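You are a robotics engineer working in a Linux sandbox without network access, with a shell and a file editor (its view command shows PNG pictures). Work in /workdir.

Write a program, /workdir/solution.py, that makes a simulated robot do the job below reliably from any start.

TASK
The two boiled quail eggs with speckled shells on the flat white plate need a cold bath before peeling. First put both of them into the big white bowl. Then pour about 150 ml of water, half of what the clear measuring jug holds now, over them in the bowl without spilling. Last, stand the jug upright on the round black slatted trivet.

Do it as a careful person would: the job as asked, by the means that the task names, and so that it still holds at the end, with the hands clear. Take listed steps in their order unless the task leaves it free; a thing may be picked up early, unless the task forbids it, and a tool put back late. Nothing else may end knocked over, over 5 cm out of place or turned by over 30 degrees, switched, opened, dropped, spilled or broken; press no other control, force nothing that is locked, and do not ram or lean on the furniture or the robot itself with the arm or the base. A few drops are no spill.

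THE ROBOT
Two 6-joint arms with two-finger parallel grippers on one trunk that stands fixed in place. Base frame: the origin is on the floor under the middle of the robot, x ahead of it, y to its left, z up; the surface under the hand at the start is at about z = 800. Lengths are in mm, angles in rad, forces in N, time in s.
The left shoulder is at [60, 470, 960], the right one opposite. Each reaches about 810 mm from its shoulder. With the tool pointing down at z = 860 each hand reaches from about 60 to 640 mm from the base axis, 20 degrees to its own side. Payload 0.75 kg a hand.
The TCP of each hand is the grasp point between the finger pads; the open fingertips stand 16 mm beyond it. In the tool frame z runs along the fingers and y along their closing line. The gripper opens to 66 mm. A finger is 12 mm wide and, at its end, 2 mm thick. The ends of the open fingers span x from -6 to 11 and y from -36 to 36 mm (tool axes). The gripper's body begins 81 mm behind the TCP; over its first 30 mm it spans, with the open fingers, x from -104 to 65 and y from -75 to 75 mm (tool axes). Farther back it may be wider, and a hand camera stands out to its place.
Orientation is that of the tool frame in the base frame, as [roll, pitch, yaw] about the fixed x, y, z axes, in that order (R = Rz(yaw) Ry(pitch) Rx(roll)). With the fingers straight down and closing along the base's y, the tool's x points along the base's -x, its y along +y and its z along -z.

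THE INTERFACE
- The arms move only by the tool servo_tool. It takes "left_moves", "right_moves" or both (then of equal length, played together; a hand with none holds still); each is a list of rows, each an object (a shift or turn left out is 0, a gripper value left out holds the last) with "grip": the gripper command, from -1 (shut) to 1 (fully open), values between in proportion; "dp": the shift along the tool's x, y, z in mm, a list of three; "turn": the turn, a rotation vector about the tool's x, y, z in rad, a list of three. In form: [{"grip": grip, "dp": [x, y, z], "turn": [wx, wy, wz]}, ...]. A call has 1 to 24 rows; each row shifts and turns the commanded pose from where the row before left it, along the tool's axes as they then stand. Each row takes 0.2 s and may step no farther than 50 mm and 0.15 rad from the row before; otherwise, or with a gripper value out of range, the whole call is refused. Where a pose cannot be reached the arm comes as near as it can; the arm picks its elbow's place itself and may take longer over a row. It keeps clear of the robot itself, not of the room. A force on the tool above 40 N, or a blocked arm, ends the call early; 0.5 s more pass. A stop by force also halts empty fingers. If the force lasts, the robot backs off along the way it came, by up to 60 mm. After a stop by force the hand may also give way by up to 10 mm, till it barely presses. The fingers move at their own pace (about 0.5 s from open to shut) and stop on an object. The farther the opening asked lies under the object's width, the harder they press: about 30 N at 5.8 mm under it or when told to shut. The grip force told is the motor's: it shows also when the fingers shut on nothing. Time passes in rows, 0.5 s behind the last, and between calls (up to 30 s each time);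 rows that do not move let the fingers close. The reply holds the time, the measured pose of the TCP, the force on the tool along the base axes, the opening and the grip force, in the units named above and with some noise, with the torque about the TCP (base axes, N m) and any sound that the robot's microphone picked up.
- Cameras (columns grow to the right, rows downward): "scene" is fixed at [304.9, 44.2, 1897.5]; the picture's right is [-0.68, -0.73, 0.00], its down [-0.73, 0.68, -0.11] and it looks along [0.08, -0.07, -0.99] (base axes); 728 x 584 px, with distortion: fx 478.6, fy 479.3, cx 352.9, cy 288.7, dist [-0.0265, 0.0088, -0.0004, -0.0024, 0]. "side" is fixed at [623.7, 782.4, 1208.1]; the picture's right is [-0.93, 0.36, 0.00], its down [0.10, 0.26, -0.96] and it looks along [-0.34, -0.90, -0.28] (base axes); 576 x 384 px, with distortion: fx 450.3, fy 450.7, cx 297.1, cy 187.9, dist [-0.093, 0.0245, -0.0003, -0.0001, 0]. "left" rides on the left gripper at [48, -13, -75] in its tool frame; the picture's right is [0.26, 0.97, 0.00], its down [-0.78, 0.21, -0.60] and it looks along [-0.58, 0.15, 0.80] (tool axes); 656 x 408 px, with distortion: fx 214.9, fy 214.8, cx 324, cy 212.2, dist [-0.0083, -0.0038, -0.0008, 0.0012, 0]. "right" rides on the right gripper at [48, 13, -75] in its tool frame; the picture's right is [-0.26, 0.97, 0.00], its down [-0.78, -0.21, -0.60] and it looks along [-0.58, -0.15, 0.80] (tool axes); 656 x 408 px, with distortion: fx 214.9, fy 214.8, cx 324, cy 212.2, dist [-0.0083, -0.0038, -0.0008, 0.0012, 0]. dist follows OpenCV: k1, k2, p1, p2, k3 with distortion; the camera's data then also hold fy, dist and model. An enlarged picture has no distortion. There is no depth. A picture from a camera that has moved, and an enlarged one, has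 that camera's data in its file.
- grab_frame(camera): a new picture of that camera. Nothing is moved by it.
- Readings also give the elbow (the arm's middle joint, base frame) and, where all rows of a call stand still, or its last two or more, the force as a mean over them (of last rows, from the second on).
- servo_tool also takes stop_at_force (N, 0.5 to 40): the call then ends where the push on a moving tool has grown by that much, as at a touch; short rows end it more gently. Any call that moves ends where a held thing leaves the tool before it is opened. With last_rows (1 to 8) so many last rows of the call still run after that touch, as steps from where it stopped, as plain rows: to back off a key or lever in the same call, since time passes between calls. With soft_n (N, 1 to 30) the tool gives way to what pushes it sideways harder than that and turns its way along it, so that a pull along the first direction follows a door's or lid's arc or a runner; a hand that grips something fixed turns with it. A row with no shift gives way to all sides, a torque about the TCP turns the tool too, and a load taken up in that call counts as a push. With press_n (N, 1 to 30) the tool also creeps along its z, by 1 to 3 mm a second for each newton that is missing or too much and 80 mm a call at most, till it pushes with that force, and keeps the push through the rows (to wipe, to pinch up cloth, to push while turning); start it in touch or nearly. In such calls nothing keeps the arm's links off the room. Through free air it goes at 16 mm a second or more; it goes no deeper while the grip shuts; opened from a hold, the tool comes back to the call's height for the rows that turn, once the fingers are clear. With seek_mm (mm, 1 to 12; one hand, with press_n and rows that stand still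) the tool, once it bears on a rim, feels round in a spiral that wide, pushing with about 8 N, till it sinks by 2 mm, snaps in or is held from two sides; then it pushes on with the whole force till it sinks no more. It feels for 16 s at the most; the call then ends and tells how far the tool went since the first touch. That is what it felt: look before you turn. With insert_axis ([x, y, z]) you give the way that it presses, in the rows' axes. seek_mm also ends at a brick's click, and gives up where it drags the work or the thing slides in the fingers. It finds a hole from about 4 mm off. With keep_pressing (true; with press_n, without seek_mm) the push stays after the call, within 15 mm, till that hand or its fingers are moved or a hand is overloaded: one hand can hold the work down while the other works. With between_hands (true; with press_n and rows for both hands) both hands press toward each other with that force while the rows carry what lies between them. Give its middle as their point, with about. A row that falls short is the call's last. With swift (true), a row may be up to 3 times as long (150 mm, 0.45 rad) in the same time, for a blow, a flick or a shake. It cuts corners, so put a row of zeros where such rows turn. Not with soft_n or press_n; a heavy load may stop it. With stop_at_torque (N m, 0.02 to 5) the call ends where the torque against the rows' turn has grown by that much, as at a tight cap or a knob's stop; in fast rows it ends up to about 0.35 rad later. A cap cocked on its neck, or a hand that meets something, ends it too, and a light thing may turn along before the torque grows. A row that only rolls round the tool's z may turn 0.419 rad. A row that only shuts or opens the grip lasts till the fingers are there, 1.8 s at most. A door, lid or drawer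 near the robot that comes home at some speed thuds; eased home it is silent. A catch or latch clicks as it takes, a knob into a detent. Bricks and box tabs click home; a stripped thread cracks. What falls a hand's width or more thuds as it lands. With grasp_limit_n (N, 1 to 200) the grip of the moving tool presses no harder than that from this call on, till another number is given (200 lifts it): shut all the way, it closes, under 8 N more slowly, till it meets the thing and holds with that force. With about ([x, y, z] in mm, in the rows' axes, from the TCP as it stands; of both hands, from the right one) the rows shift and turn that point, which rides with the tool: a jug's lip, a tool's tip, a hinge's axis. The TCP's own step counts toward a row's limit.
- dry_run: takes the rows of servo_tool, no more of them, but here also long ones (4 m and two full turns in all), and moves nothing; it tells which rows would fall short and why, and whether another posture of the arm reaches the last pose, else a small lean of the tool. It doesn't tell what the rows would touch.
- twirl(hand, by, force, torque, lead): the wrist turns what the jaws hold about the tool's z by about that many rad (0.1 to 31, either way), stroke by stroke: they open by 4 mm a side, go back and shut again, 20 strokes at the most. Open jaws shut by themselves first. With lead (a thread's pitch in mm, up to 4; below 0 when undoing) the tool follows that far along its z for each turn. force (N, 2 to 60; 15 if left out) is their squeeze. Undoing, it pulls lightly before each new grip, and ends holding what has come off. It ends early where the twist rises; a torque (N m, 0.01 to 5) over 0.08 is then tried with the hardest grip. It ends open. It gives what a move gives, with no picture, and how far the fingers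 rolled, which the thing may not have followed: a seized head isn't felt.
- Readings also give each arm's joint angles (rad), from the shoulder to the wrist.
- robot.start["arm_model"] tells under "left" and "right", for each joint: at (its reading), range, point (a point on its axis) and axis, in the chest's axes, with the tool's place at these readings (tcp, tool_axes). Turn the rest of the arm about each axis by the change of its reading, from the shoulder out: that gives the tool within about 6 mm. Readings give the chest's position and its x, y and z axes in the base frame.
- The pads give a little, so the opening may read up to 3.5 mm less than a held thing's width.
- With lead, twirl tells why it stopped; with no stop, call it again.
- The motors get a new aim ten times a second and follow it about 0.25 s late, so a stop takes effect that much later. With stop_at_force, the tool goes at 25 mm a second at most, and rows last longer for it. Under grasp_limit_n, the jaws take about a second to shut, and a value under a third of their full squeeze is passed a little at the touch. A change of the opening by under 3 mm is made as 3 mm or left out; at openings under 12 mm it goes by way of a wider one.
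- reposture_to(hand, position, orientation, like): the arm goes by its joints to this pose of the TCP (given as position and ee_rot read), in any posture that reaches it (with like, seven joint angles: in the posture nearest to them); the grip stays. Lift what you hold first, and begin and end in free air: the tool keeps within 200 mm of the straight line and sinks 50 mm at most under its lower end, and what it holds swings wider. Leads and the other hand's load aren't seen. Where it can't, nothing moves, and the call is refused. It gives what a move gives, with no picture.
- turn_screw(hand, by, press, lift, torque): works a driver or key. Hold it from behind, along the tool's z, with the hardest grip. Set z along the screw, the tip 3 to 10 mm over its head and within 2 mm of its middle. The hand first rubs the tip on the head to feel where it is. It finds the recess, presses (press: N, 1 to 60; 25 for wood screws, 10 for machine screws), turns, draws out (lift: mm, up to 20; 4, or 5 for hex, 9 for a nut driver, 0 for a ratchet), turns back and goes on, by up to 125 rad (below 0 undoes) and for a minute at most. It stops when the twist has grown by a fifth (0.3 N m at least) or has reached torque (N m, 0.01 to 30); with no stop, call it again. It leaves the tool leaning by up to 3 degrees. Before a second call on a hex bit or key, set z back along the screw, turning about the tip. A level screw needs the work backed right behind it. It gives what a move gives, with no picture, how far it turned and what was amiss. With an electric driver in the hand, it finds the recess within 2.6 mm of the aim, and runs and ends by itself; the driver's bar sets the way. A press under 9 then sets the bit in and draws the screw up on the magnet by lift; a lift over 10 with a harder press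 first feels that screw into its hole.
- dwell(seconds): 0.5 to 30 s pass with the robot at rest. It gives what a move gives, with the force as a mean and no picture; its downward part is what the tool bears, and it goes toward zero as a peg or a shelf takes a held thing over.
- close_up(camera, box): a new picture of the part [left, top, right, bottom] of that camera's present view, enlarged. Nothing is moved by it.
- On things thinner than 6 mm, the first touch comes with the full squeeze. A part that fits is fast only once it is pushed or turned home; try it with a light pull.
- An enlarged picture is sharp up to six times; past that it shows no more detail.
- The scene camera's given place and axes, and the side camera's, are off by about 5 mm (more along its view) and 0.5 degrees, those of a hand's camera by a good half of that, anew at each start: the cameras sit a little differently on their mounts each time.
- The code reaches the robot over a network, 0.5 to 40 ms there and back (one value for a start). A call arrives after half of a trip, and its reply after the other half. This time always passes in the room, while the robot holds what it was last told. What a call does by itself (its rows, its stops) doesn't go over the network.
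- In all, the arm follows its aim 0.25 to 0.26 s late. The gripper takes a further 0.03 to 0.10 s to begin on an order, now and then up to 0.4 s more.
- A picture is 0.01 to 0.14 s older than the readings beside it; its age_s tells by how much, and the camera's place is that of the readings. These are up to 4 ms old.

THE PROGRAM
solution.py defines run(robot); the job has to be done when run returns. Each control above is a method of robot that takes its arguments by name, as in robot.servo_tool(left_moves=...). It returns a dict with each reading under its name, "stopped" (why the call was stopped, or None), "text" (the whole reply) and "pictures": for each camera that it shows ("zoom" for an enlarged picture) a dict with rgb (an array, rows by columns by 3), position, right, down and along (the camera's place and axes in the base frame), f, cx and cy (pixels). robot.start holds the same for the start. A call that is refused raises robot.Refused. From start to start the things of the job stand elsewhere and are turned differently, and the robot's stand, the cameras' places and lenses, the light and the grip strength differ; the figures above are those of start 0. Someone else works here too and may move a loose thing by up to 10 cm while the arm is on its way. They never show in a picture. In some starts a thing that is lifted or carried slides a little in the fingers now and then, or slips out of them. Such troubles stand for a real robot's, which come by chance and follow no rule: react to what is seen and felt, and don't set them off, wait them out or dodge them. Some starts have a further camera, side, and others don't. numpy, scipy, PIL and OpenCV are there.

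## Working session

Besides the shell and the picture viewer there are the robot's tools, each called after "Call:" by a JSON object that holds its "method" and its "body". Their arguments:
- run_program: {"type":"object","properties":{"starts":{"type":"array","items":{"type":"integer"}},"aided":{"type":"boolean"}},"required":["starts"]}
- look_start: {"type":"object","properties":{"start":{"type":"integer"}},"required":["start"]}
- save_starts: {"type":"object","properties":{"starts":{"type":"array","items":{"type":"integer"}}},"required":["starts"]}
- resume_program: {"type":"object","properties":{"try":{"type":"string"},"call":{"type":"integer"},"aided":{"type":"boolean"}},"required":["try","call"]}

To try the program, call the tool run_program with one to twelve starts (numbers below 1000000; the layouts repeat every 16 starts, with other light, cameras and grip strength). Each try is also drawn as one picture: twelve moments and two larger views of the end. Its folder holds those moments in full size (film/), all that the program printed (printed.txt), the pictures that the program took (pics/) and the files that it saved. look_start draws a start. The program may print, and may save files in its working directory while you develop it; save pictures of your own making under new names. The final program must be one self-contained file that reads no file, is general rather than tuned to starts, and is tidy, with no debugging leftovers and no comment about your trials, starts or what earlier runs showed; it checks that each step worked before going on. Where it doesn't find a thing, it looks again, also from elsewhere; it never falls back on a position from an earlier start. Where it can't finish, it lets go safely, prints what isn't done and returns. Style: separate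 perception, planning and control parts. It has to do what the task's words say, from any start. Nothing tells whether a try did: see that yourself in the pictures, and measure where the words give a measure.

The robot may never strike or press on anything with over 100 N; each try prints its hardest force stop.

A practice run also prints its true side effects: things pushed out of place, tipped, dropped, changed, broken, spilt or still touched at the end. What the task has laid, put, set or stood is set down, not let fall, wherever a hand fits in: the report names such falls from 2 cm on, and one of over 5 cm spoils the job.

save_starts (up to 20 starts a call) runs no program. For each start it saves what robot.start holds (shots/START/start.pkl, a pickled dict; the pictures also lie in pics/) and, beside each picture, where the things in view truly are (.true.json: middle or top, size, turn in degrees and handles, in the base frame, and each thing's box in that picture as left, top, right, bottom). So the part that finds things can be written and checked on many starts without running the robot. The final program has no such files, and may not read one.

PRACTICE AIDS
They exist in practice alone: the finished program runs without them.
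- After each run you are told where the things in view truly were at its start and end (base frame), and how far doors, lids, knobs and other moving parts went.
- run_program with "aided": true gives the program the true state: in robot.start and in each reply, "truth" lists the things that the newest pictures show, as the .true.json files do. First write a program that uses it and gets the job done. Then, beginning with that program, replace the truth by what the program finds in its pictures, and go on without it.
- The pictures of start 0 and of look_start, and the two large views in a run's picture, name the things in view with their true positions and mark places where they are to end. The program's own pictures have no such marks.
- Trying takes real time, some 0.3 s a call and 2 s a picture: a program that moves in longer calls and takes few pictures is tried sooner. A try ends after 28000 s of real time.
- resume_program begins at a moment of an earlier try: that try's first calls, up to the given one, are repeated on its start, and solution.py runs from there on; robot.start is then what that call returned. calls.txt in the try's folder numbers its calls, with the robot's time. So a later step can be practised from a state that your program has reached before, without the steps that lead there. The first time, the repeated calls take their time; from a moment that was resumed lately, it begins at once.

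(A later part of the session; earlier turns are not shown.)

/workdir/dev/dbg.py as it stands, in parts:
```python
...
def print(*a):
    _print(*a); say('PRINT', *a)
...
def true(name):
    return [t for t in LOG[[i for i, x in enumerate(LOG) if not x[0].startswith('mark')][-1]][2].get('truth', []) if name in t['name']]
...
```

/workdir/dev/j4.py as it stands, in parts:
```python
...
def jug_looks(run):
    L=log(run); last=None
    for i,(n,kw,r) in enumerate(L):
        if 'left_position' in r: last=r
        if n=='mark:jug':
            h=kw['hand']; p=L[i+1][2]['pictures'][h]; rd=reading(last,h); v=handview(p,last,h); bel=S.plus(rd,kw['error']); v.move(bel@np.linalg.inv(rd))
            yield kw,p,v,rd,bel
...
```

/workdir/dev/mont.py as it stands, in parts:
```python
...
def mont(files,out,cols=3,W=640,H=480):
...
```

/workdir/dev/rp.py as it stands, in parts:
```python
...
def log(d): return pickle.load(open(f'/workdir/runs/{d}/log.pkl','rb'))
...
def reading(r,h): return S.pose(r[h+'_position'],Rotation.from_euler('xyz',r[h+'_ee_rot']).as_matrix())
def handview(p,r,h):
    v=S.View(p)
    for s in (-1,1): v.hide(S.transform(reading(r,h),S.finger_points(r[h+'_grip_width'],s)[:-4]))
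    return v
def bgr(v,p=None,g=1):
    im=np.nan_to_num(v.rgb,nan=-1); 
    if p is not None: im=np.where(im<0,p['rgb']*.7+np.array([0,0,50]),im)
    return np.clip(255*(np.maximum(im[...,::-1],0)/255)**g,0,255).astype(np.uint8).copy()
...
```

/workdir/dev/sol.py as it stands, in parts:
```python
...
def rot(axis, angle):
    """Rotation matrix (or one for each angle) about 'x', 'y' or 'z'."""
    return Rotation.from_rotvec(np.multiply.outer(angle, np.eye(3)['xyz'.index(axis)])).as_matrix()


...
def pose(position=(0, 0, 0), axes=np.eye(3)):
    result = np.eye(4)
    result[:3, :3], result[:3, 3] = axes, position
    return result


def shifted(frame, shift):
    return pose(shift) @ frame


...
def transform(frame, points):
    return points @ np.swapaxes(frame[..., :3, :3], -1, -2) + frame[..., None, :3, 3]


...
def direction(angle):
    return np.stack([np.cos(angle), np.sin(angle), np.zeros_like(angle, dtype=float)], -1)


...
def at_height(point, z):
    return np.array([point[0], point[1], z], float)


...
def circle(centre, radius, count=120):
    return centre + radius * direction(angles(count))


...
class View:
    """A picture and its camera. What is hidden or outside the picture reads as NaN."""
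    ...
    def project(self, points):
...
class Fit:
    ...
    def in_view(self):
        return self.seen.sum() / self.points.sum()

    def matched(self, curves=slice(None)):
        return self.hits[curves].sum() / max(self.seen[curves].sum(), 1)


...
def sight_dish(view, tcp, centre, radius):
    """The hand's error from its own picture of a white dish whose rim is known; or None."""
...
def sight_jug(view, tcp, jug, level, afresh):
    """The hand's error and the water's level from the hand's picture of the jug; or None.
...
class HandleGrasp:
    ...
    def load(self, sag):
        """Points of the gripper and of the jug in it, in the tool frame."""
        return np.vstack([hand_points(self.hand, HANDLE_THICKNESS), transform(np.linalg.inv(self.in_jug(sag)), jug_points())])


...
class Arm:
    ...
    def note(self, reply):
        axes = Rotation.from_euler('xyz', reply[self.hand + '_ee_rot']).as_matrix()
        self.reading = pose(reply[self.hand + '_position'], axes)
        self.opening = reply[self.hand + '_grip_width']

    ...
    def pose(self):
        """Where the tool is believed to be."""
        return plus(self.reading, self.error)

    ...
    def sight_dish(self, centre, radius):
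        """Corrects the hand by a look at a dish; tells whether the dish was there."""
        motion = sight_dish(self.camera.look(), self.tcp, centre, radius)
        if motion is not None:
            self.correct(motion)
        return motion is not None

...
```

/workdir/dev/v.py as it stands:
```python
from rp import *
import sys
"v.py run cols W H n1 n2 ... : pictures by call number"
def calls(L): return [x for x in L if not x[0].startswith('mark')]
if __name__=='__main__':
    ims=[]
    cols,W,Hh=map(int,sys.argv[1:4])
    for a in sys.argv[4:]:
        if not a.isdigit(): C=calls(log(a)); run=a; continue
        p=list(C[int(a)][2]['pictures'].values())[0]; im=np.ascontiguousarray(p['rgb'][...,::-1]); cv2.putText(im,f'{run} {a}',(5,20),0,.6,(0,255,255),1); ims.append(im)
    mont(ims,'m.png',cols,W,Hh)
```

View /workdir/dev/m.png

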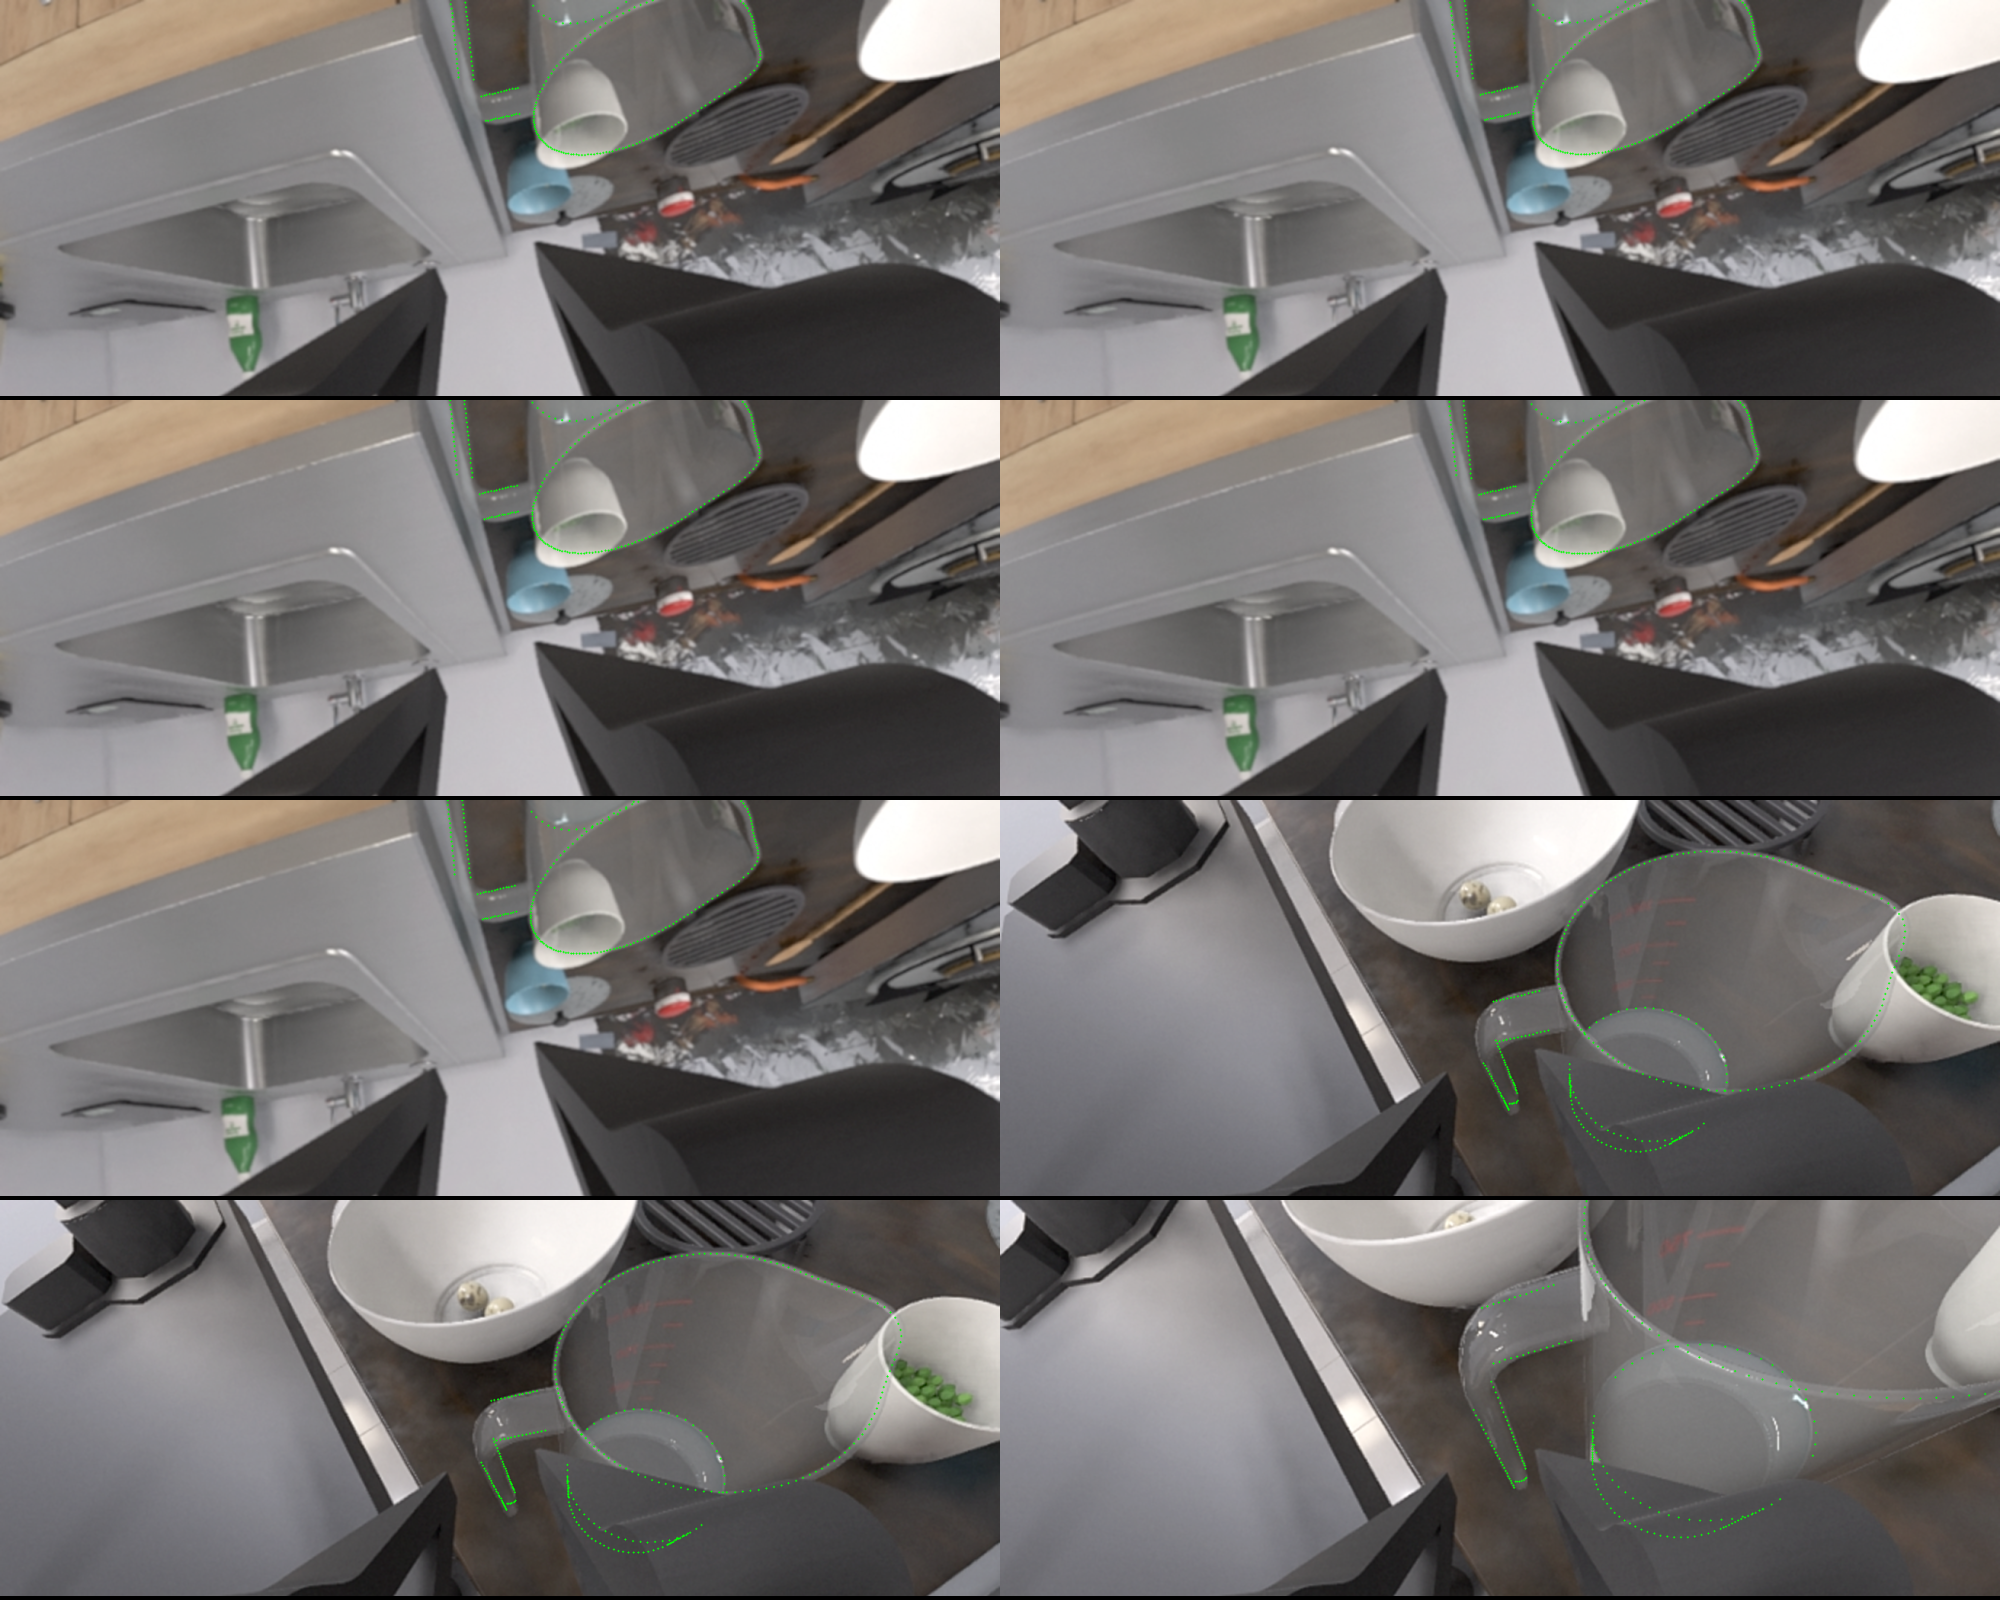

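```bash
cd /workdir/dev; python - <<'EOF'
import json,glob,pickle
seen={}
for f in glob.glob('../shots/*/**/*.true.json',recursive=True)+glob.glob('../start0/pics/*.true.json'):
    d=json.load(open(f)); d=d if isinstance(d,list) else d.get('things',d)
    for t in d: seen.setdefault(t['name'],(f,{k:v for k,v in t.items() if k not in('box','name')}))
from v import *
for run in ('022_start42','022_start34','022_start44','022_start45'):
    for n,kw,r in log(run):
        for t in r.get('truth',[]): seen.setdefault(t['name'],(run,{k:v for k,v in t.items() if k not in('box','name')}))
for k,v in seen.items(): print(k,str(v)[:210])
EOF
```

```text
quail egg ('../shots/3/pics/000_side.true.json', {'centre': [486.0, 242.0, 819.0], 'size': [34.0, 27.0, 27.0], 'yaw': -40.0, 'tilt': 1, 'foot_top_z': [806.0, 833.0]})
serving bowl ('../shots/3/pics/000_side.true.json', {'centre': [420.0, 10.0, 850.0], 'size': [250.0, 246.0, 100.0], 'yaw': -90.0, 'tilt': 0, 'foot_top_z': [800.0, 900.0]})
measuring jug ('../shots/3/pics/000_side.true.json', {'centre': [396.0, -295.0, 872.0], 'size': [173.0, 120.0, 145.0], 'yaw': 46.0, 'tilt': 0, 'foot_top_z': [800.0, 945.0], 'handles': [[452.0, -237.0, 880.0]]})
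trivet ('../shots/3/pics/000_side.true.json', {'centre': [674.0, -79.0, 809.0], 'size': [180.0, 180.0, 18.0], 'yaw': 8.0, 'tilt': 0, 'foot_top_z': [800.0, 818.0]})
left burner knob ('../shots/3/pics/000_side.true.json', {'centre': [590.0, 750.0, 851.0], 'handles': [[581.0, 750.0, 851.0]], 'moves': 'turns', 'axis': [-1.0, 0.0, 0.0], 'pivot': [599.0, 750.0, 851.0], 'now': 0.0, 'shut_open': 
side plate ('../shots/8/pics/000_side.true.json', {'centre': [380.0, 100.0, 810.0], 'size': [200.0, 197.0, 20.0], 'yaw': -90.0, 'tilt': 0, 'foot_top_z': [800.0, 820.0]})
right burner knob ('../shots/8/pics/000_side.true.json', {'centre': [539.0, 232.0, 851.0], 'handles': [[531.0, 232.0, 851.0]], 'moves': 'turns', 'axis': [-1.0, 0.0, 0.0], 'pivot': [549.0, 232.0, 851.0], 'now': 0.0, 'shut_open': 
cup of peas ('../shots/8/pics/000_side.true.json', {'centre': [530.0, -440.0, 838.0], 'size': [96.0, 94.0, 75.0], 'yaw': -90.0, 'tilt': 0, 'foot_top_z': [800.0, 875.0]})
burner cap ('../shots/5/pics/000_side.true.json', {'centre': [765.0, 482.0, 908.0], 'size': [86.0, 86.0, 12.0], 'yaw': -90.0, 'tilt': 0, 'foot_top_z': [902.0, 914.0]})
pan support ('../shots/5/pics/000_side.true.json', {'centre': [772.0, 472.0, 910.0], 'size': [254.0, 267.0, 35.0], 'yaw': -54.0, 'tilt': 0, 'foot_top_z': [893.0, 928.0]})
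skimmer ('../shots/6/pics/000_side.true.json', {'centre': [735.0, 513.0, 1042.0], 'size': [357.0, 126.0, 155.0], 'yaw': -121.0, 'tilt': 3, 'foot_top_z': [956.0, 1128.0]})
aluminium pot ('../shots/6/pics/000_side.true.json', {'centre': [765.0, 600.0, 984.0], 'size': [250.0, 250.0, 112.0], 'yaw': -90.0, 'tilt': 0, 'foot_top_z': [928.0, 1040.0]})
gas stove ('../shots/6/pics/000_side.true.json', {'centre': [736.0, 410.0, 855.0], 'size': [712.0, 372.0, 110.0], 'yaw': -90.0, 'tilt': 0, 'foot_top_z': [800.0, 910.0]})
cup of sweetcorn ('../shots/10/pics/000_side.true.json', {'centre': [655.0, -485.0, 838.0], 'size': [96.0, 94.0, 75.0], 'yaw': -90.0, 'tilt': 0, 'foot_top_z': [800.0, 875.0]})
wooden spatula ('022_start42', {'centre': [710.0, 0.0, 806.0], 'size': [297.0, 57.0, 11.0], 'yaw': -2.0, 'tilt': 0, 'foot_top_z': [800.0, 811.0], 'handles': [[649.0, 2.0, 806.0]]})
dial ('022_start34', {'centre': [880.0, -200.0, 848.0], 'moves': 'turns', 'axis': [0.0, 0.0, -1.0], 'pivot': [880.0, -200.0, 839.0], 'now': 0.0, 'shut_open': [0.0, 355.0]})
kitchen timer ('022_start34', {'centre': [880.0, -200.0, 817.0], 'size': [62.0, 62.0, 34.0], 'yaw': -90.0, 'tilt': 0, 'foot_top_z': [800.0, 834.0]})
pot lid ('022_start34', {'centre': [865.0, -430.0, 824.0], 'size': [212.0, 207.0, 48.0], 'yaw': -90.0, 'tilt': 0, 'foot_top_z': [800.0, 848.0]})
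gas hose ('022_start34', {'centre': [822.0, -85.0, 616.0], 'corners': [[916.0, -44.0, 791.0], [880.0, 52.0, 845.0], [593.0, -220.0, 500.0], [593.0, -220.0, 500.0]], 'top_z': 845.0})
```

```bash
cd /workdir/dev; cat > j5.py <<'EOF'
from j4 import *
import glob,os
runs=[os.path.basename(r) for p in sys.argv[1:] for r in sorted(glob.glob('../runs/'+p))]
orig=S.fit_curves; fits=[]
def fc(*a,**k): f=orig(*a,**k); fits.append(f); return f
S.fit_curves=fc
rng=np.random.default_rng(0)
for run in runs:
  for kw,p,v,rd,bel in list(jug_looks(run))[:4]:
    jug=kw['world']['jug']; out=[]
    for k in range(4):
        j=jug if k==0 else jug@S.pose(axes=S.rot('z',rng.choice([-1,1])*rng.uniform(.35,1))) if k==1 else S.shifted(jug,(rng.uniform(50,100) if kw['afresh'] else rng.uniform(12,50))*S.direction(rng.uniform(-3,3)))
        S.sight_jug(v,bel[:3,3],j,44.5,kw['afresh']); f=max(fits,key=lambda f:f.hits.sum()); fits.clear()
        out.append(f'v{f.in_view():.2f} a{f.matched():.2f} r{f.matched(0):.2f} h{f.matched(S.HANDLE_CURVES):.2f} d{np.linalg.norm(f.values[:3]):.0f}/{np.degrees(np.linalg.norm(f.values[3:6])):.0f}')
    print(run[4:],int(kw['afresh']),' | '.join(out),flush=True)
EOF
python j5.py '022_start3*' '021_start[137]' > a.txt 2>&1 & sleep 2; python j5.py '022_start4*' '021_start[45]' > b.txt 2>&1; wait; cat a.txt b.txt
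```

```text
start32 1 v0.50 a0.87 r0.96 h0.76 d14/1 | v0.39 a0.57 r0.68 h0.00 d10/2 | v0.75 a0.29 r0.22 h0.46 d39/4 | v0.65 a0.31 r0.27 h0.43 d26/2
start32 0 v0.41 a0.62 r0.89 h0.55 d3/1 | v0.18 a0.74 r0.85 h0.00 d2/0 | v0.23 a0.30 r0.30 h0.30 d4/0 | v0.42 a0.25 r0.25 h0.34 d7/0
start34 1 v0.46 a0.76 r0.90 h0.59 d16/4 | v0.53 a0.54 r0.42 h0.69 d41/3 | v0.61 a0.29 r0.23 h0.31 d27/5 | v0.59 a0.35 r0.30 h0.35 d27/5
start34 0 v0.44 a0.66 r0.73 h0.68 d2/1 | v0.39 a0.46 r0.79 h0.15 d3/1 | v0.38 a0.28 r0.28 h0.28 d9/1 | v0.46 a0.65 r0.81 h0.60 d12/1
start35 1 v0.79 a0.66 r0.69 h0.62 d6/1 | v0.83 a0.49 r0.61 h0.20 d13/3 | v0.94 a0.26 r0.20 h0.52 d34/4 | v0.60 a0.25 r0.21 h0.42 d34/2
start35 0 v0.53 a0.60 r0.00 h0.41 d5/1 | v0.42 a0.70 r0.00 h0.35 d6/2 | v0.53 a0.23 r0.28 h0.13 d4/1 | v0.47 a0.14 r0.00 h0.17 d4/0
start37 1 v0.59 a0.72 r0.72 h0.71 d15/4 | v0.66 a0.40 r0.53 h0.15 d32/1 | v0.71 a0.30 r0.36 h0.17 d40/2 | v0.55 a0.26 r0.24 h0.32 d31/2
start37 0 v0.37 a0.64 r0.31 h0.70 d3/1 | v0.34 a0.35 r0.06 h0.12 d4/1 | v0.38 a0.28 r0.07 h0.18 d4/0 | v0.37 a0.25 r0.07 h0.16 d4/1
start38 1 v0.58 a0.58 r0.60 h0.55 d6/4 | v0.75 a0.22 r0.20 h0.27 d19/4 | v0.74 a0.25 r0.24 h0.28 d23/5 | v0.60 a0.51 r0.52 h0.45 d45/4
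start38 0 v0.35 a0.65 r0.22 h0.62 d2/1 | v0.23 a0.54 r0.33 h0.10 d2/1 | v0.30 a0.22 r0.33 h0.20 d6/0 | v0.38 a0.36 r0.00 h0.42 d6/1
start1 1 v0.67 a0.64 r0.65 h0.60 d14/3 | v0.60 a0.57 r0.61 h0.24 d16/3 | v0.63 a0.30 r0.23 h0.55 d33/5 | v0.97 a0.33 r0.41 h0.39 d37/4
start1 0 v0.52 a0.71 r0.00 h0.54 d5/1 | v0.53 a0.60 r0.00 h0.33 d4/2 | v0.55 a0.33 r0.00 h0.47 d6/1 | v0.62 a0.34 r0.79 h0.38 d4/1
start1 1 v0.58 a0.59 r0.63 h0.55 d16/5 | v0.69 a0.33 r0.24 h0.42 d30/5 | v0.49 a0.37 r0.25 h0.55 d48/4 | v0.53 a0.30 r0.23 h0.27 d20/2
start1 0 v0.66 a0.56 r0.62 h0.46 d4/1 | v0.67 a0.48 r0.60 h0.22 d3/0 | v0.77 a0.18 r0.17 h0.20 d3/0 | v0.82 a0.16 r0.17 h0.10 d4/0
start3 1 v0.88 a0.60 r0.55 h0.72 d15/2 | v0.89 a0.46 r0.48 h0.27 d15/3 | v0.67 a0.21 r0.22 h0.22 d39/2 | v1.00 a0.25 r0.25 h0.33 d33/2
start3 0 v0.52 a0.66 r0.00 h0.57 d3/0 | v0.41 a0.58 r0.00 h0.08 d2/1 | v0.55 a0.21 r0.12 h0.27 d4/1 | v0.40 a0.16 r0.00 h0.20 d3/0
start7 1 v0.70 a0.55 r0.57 h0.69 d18/4 | v0.95 a0.27 r0.28 h0.20 d39/3 | v0.59 a0.28 r0.31 h0.26 d27/4 | v0.70 a0.27 r0.38 h0.05 d23/4
start7 0 v0.53 a0.76 r0.00 h0.66 d7/1 | v0.42 a0.69 r0.00 h0.29 d7/1 | v0.42 a0.23 r0.25 h0.37 d3/0 | v0.49 a0.24 r0.48 h0.18 d5/0
start41 1 v0.52 a0.79 r0.83 h0.67 d25/4 | v0.38 a0.71 r0.70 h0.50 d24/3 | v0.53 a0.28 r0.36 h0.20 d19/4 | v0.69 a0.29 r0.30 h0.22 d22/6
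start41 0 v0.41 a0.71 r0.90 h0.54 d5/0 | v0.21 a0.86 r0.94 h0.00 d5/0 | v0.46 a0.13 r0.03 h0.14 d2/0 | v0.52 a0.16 r0.10 h0.19 d6/0
start42 1 v0.60 a0.58 r0.67 h0.40 d17/5 | v0.77 a0.26 r0.25 h0.30 d14/3 | v0.71 a0.32 r0.43 h0.11 d27/3 | v0.54 a0.29 r0.31 h0.22 d47/4
start42 1 v0.60 a0.57 r0.66 h0.37 d17/5 | v0.72 a0.23 r0.10 h0.67 d36/7 | v0.95 a0.26 r0.31 h0.34 d47/3 | v0.60 a0.51 r0.56 h0.42 d38/5
start42 1 v0.59 a0.58 r0.67 h0.38 d17/5 | v0.45 a0.36 r0.37 h0.12 d15/2 | v0.96 a0.21 r0.36 h0.10 d40/3 | v0.32 a0.30 r0.27 h0.39 d45/2
start42 1 v0.60 a0.56 r0.66 h0.37 d17/5 | v0.78 a0.23 r0.22 h0.25 d32/1 | v0.80 a0.32 r0.49 h0.14 d44/3 | v0.66 a0.26 r0.31 h0.17 d34/7
start43 1 v0.96 a0.68 r0.57 h0.75 d17/4 | v0.88 a0.48 r0.41 h0.19 d16/3 | v0.96 a0.66 r0.55 h0.66 d57/4 | v0.60 a0.34 r0.36 h0.35 d34/1
start43 0 v0.54 a0.69 r0.00 h0.49 d4/1 | v0.45 a0.61 r0.00 h0.09 d4/1 | v0.44 a0.19 r0.00 h0.26 d3/0 | v0.44 a0.23 r0.00 h0.22 d5/0
start44 1 v0.57 a0.72 r0.94 h0.36 d13/2 | v0.35 a0.71 r0.69 h0.00 d12/2 | v0.62 a0.27 r0.36 h0.23 d30/1 | v0.58 a0.73 r0.92 h0.44 d39/3
start44 1 v0.58 a0.74 r0.94 h0.44 d15/2 | v0.62 a0.41 r0.54 h0.28 d31/6 | v0.81 a0.22 r0.15 h0.42 d30/2 | v0.34 a0.30 r0.32 h0.27 d39/5
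start44 0 v0.43 a0.66 r0.73 h0.68 d4/0 | v0.24 a0.76 r0.89 h0.22 d4/1 | v0.16 a0.27 r0.42 h0.21 d5/0 | v0.43 a0.72 r0.83 h0.72 d13/1
start45 1 v0.66 a0.69 r0.76 h0.54 d6/2 | v0.82 a0.28 r0.23 h0.35 d31/2 | v0.94 a0.25 r0.19 h0.23 d22/3 | v0.91 a0.25 r0.18 h0.20 d33/3
start45 0 v0.52 a0.53 r0.00 h0.42 d3/1 | v0.41 a0.59 r0.00 h0.07 d6/0 | v0.48 a0.22 r0.53 h0.16 d3/1 | v0.48 a0.22 r1.00 h0.21 d3/1
start45 1 v0.70 a0.63 r0.72 h0.45 d13/2 | v0.63 a0.56 r0.58 h0.37 d2/3 | v0.94 a0.26 r0.27 h0.30 d19/2 | v0.68 a0.34 r0.31 h0.56 d35/3
start45 0 v0.55 a0.55 r0.00 h0.49 d6/1 | v0.46 a0.42 r0.00 h0.09 d4/1 | v0.48 a0.25 r0.00 h0.54 d5/0 | v0.46 a0.16 r0.00 h0.35 d5/1
start46 1 v0.47 a0.66 r0.75 h0.47 d20/1 | v0.55 a0.44 r0.63 h0.19 d26/5 | v0.39 a0.36 r0.38 h0.32 d31/5 | v0.32 a0.31 r0.29 h0.36 d37/1
start46 0 v0.35 a0.69 r0.56 h0.54 d2/1 | v0.27 a0.54 r0.33 h0.14 d3/1 | v0.29 a0.17 r0.20 h0.18 d3/0 | v0.32 a0.65 r0.50 h0.67 d6/1
start4 1 v0.72 a0.77 r0.79 h0.74 d9/5 | v0.57 a0.60 r0.66 h0.26 d14/2 | v0.56 a0.22 r0.17 h0.34 d46/4 | v0.23 a0.48 r0.52 h0.29 d19/1
start4 0 v0.36 a0.60 r0.46 h0.53 d6/1 | v0.29 a0.59 r1.00 h0.23 d4/1 | v0.31 a0.22 r1.00 h0.13 d3/1 | v0.42 a0.11 r0.07 h0.15 d4/1
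start5 1 v0.71 a0.62 r0.69 h0.50 d11/3 | v0.75 a0.29 r0.29 h0.27 d26/4 | v0.75 a0.26 r0.27 h0.23 d45/2 | v0.74 a0.50 r0.55 h0.37 d52/3
start5 0 v0.38 a0.57 r0.40 h0.55 d3/1 | v0.38 a0.52 r0.47 h0.38 d3/1 | v0.28 a0.32 r0.55 h0.33 d6/1 | v0.45 a0.32 r0.49 h0.31 d5/1
start5 1 v0.66 a0.71 r0.78 h0.58 d8/4 | v0.75 a0.51 r0.63 h0.22 d7/5 | v0.65 a0.52 r0.43 h0.76 d40/3 | v0.66 a0.71 r0.77 h0.60 d56/4
start5 0 v0.48 a0.67 r0.00 h0.49 d3/1 | v0.36 a0.63 r0.00 h0.24 d2/1 | v0.55 a0.33 r0.00 h0.65 d6/0 | v0.47 a0.27 r0.00 h0.29 d5/0
```

```bash
cd /workdir/dev; cat > t20.py <<'EOF'
from v import *
C=calls(log('022_start42'))
v=S.View(C[122][2]['pictures']['scene']) if 'scene' in C[122][2].get('pictures',{}) else None
for i in range(120,128): print(i,C[i][0],C[i][1].get('camera'))
sc=[c for c in C[:131] if c[0]=='grab_frame' and c[1]['camera']=='scene'][-1][2]['pictures']['scene']
vs=S.View(sc); vh=S.View(C[131][2]['pictures']['right'])
ims=[]
for v in (vs,vh):
    im=cv2.resize(bgr(v,g=.7),None,fx=1.5,fy=1.5)
    for y,z,c in ((-570,800,(0,0,255)),(-570,850,(0,255,0))):
        for q in v.project(np.array([[x,y,z] for x in range(250,900,25)],float)):
            if abs(q).max()<3000: cv2.circle(im,tuple((q*1.5).round().astype(int)),2,c,-1)
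    ims.append(im)
mont(ims,'m.png',2,1000,800)
EOF
python t20.py; grep -h -B1 " held" ../runs/022_*/trace.txt | sed 's/  */ /g' | cut -c1-150
```

```text
120 servo_tool None
121 servo_tool None
122 servo_tool None
123 grab_frame scene
124 close_up scene
125 close_up scene
126 close_up scene
127 close_up scene
[147] before [ -7. -7.2 -10.2] [ 0.1 -0.2 0.4]
[148] held [ 1.3 -3.6 -10.2] [ 0.1 -0.2 0.4] | jug off [-0. 8. -0.] tilt true 1 bel 0.2 dyaw 0
--
[227] before [-13.7 -4.9 0.4] [ 3.9 -1.6 -2.3]
[228] held [-13.4 -6.1 0.4] [ 3.9 -1.6 -2.3] | jug off [18. 10. 9.] tilt true 2 bel 0.3 dyaw -2
--
[141] before [-3.3 0.2 -0.9] [-0.6 -1.9 -0.9]
[142] held [ 1.1 -2.7 -0.9] [-0.6 -1.9 -0.9] | jug off [ 1. 11. -6.] tilt true 3 bel 0.1 dyaw -1
--
[144] before [ -8.4 -2.8 -13.8] [-1. -1.7 3.6]
[145] held [ -6.4 -0.8 -13.8] [-1. -1.7 3.6] | jug off [ 5. 10. -8.] tilt true 2 bel 0.5 dyaw 4
--
[207] before [-0.8 -4.2 -1.7] [ 2.7 -2.2 2.6]
[208] held [-3.7 -2.3 -1.7] [ 2.7 -2.2 2.6] | jug off [ 8. -8. -18.] tilt true 5 bel 0.4 dyaw -2
--
[140] before [-25.1 -12.3 -5.5] [-2.3 -1.5 1.7]
[141] held [-11.2 -15.9 -5.5] [-2.3 -1.5 1.7] | jug off [ 7. 15. -14.] tilt true 4 bel 0.1 dyaw -3
--
[137] before [-10.3 -4.5 -11.6] [-0. 2.2 1.4]
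[138] held [ 9.3 -14.6 -11.6] [-0. 2.2 1.4] | jug off [-1. 2. 18.] tilt true 2 bel 0.0 dyaw -3
--
[149] before [ 3.6 -13.3 -4.4] [-1.1 -2.2 0.6]
[150] held [ 7.1 -8.2 -4.4] [-1.1 -2.2 0.6] | jug off [-3. 10. 5.] tilt true 6 bel 0.6 dyaw 0
--
[90] before [-0.6 0.8 4.4] [-0.3 -2. 1.3]
[91] held [-9.1 -2. 4.4] [-0.3 -2. 1.3] | jug off [ 4. 6. -8.] tilt true 1 bel 0.5 dyaw -3
--
[179] before [-3.7 -5.7 -2.1] [-0.8 -1.3 1.2]
[180] held [-4.2 6.6 -2.1] [-0.8 -1.3 1.2] | jug off [-2. 6. -3.] tilt true 5 bel 0.2 dyaw 6
--
[144] before [ 1. -15.5 -12.7] [ 0.1 -0.6 -0.6]
[145] held [ 2.9 -11.9 -12.7] [ 0.1 -0.6 -0.6] | jug off [-0. 14. 6.] tilt true 3 bel 0.2 dyaw 1
```

View /workdir/dev/m.png

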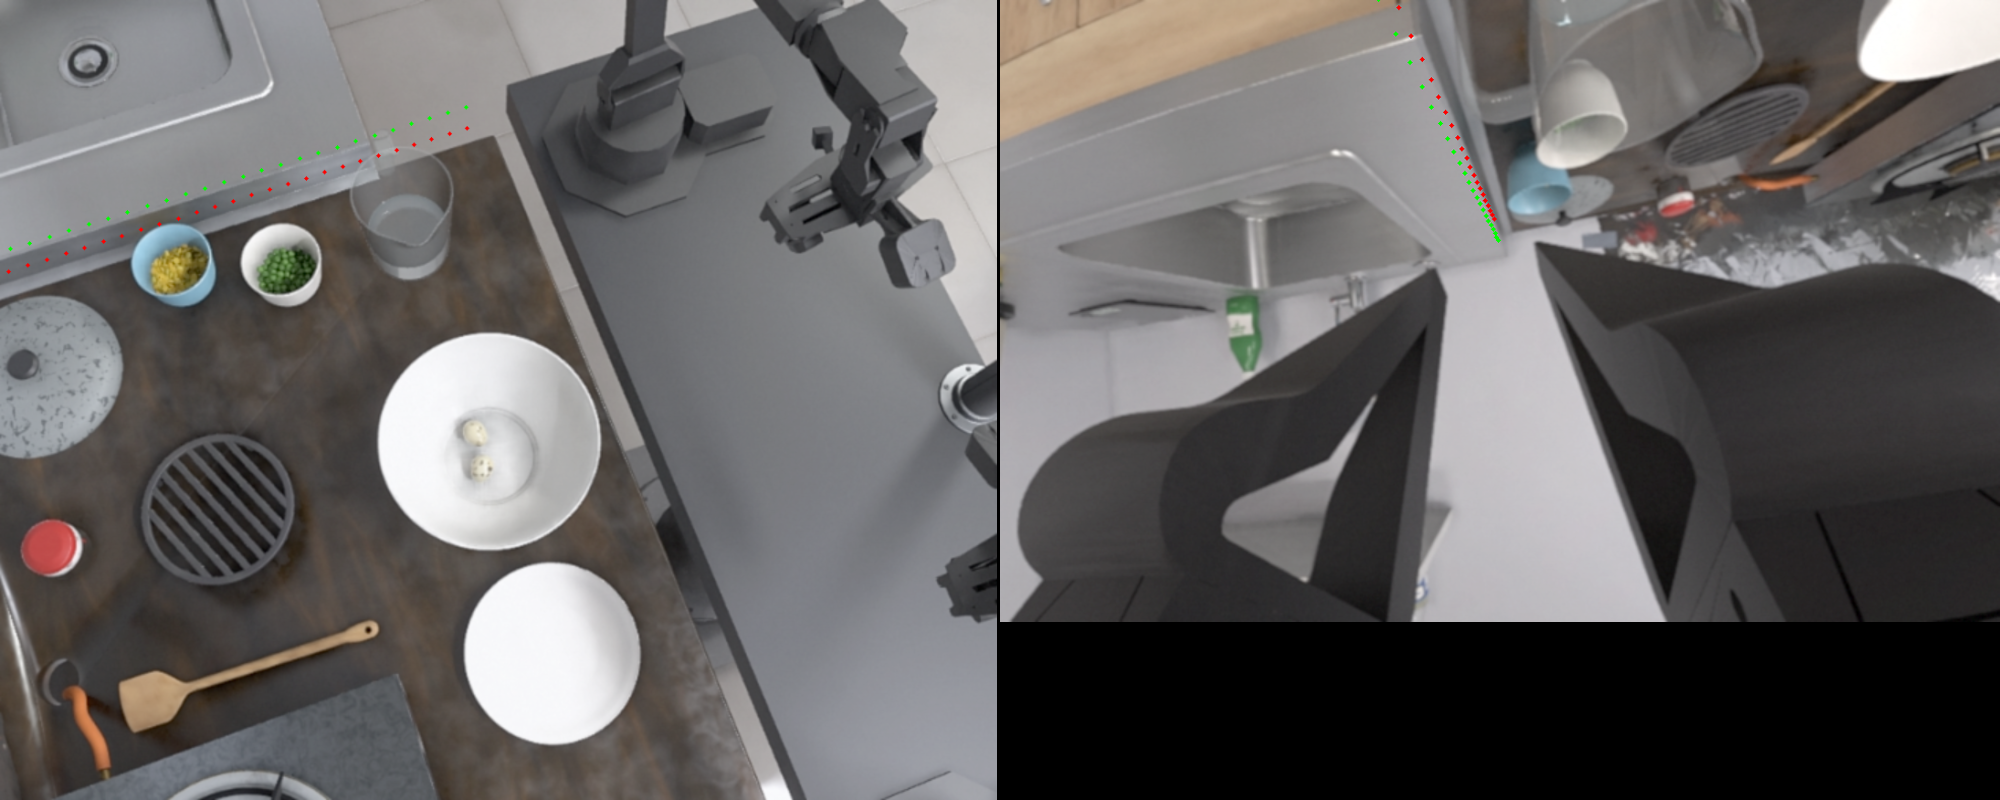

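```bash
cd /workdir/dev; cat > t21.py <<'EOF'
from v import *
import glob,os
runs=[os.path.basename(r) for p in sys.argv[1:] for r in sorted(glob.glob('../runs/'+p))]
ims=[]
for run in runs:
    L=log(run); last=None; out=[]
    for i,(n,kw,r) in enumerate(L):
        if 'left_position' in r: last=r
        if n=='grab_frame' and kw['camera']!='scene' and L[i+1][0]=='mark:dish' and L[i+1][1]['ok']:
            h=kw['camera']; w=last[h+'_grip_width']
            if not 20<w<30: continue
            p=r['pictures'][h]; rd=reading(last,h); v=handview(p,last,h); m=L[i+1][1]
            T=r['truth']; name='serving bowl' if m['radius']>110 else 'side plate'
            d=[t for t in T if t['name']==name]; eg=[np.array(t['centre']) for t in T if t['name']=='quail egg' and t['centre'][2]>880 and t['centre'][0]<600]
            o=''
            if d and eg:
                mo=S.sight_dish(v,rd[:3,3],S.at_height(d[0]['centre'],m['centre'][2]),m['radius'])
                if mo is not None: o=S.transform(np.linalg.inv(mo@rd),eg[0])[0].round(1)
            v=S.View(p); c=v.project(S.transform(rd,S.EGG_IN_TOOL))[0]; x,y=c.round().astype(int)
            im=cv2.resize(bgr(v)[y-60:y+60,x-70:x+70],None,fx=2,fy=2); cv2.circle(im,(140,120),3,(0,0,255),-1); cv2.circle(im,(140,120),int(2*13.5*215/96),(0,255,0),1)
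            cv2.putText(im,f'{run[9:]}{h[0]} {o}',(2,16),0,.5,(0,255,255),1); ims.append(im); out.append((h[0],o,w))
    print(run,out)
mont(ims,'m.png',7,280,240)
EOF
python t21.py '022_*' | sed 's/array//g'
```

```text
022_start32 [('l', ([2.4, 2.9, 6.9]), 27.0), ('l', ([-5.2,  2.3,  7.9]), 26.4)]
022_start34 [('l', ([-2.5,  4.8,  2.4]), 25.5), ('r', ([ 9.4, -1.9, -0.2]), 24.8), ('r', ([5.8, 0.7, 5.8]), 26.3)]
022_start35 [('l', ([-0.2, -3.7,  6.4]), 25.8), ('l', ([2.9, 0.9, 5.5]), 25.8)]
022_start37 [('l', ([-8.5,  1.6,  6.4]), 25.6), ('l', ([ 1.5, -4.3,  7.1]), 25.9)]
022_start38 [('l', ([-2.7,  0.8,  3.5]), 25.8), ('r', ([ 7.2, -3.3,  4.6]), 26.2), ('l', ([2.9, 4. , 6.7]), 25.8), ('r', ([1.3, 5.1, 2.5]), 25.2)]
022_start40 [('l', ([-3.9,  0.4,  4.3]), 25.3)]
022_start41 [('l', ([-0.5, -5.7,  2.3]), 26.0), ('l', ([-3.6, -1. ,  2.9]), 27.9)]
022_start42 [('l', ([ 0.1, -6.9,  4.7]), 26.4), ('l', ([ 5.4, -4.5,  4.3]), 25.8), ('r', ([ 7.4, -1.3,  0.7]), 26.2)]
022_start43 [('l', ([-0.1,  2.6,  7.7]), 25.7), ('l', ([11.3,  1.1,  5.3]), 26.0)]
022_start44 [('l', ([-5.4,  0.5,  4.2]), 26.2), ('l', ([  3.4, -10. ,   3.2]), 25.7)]
022_start45 [('l', ([3.6, 2.6, 2.2]), 25.4), ('l', ([-2.3,  1.2,  5.7]), 26.0)]
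022_start46 [('l', ([-2. , -2.5,  6.7]), 25.8), ('l', ([ 3.1, -2.4,  5.7]), 25.9)]
```

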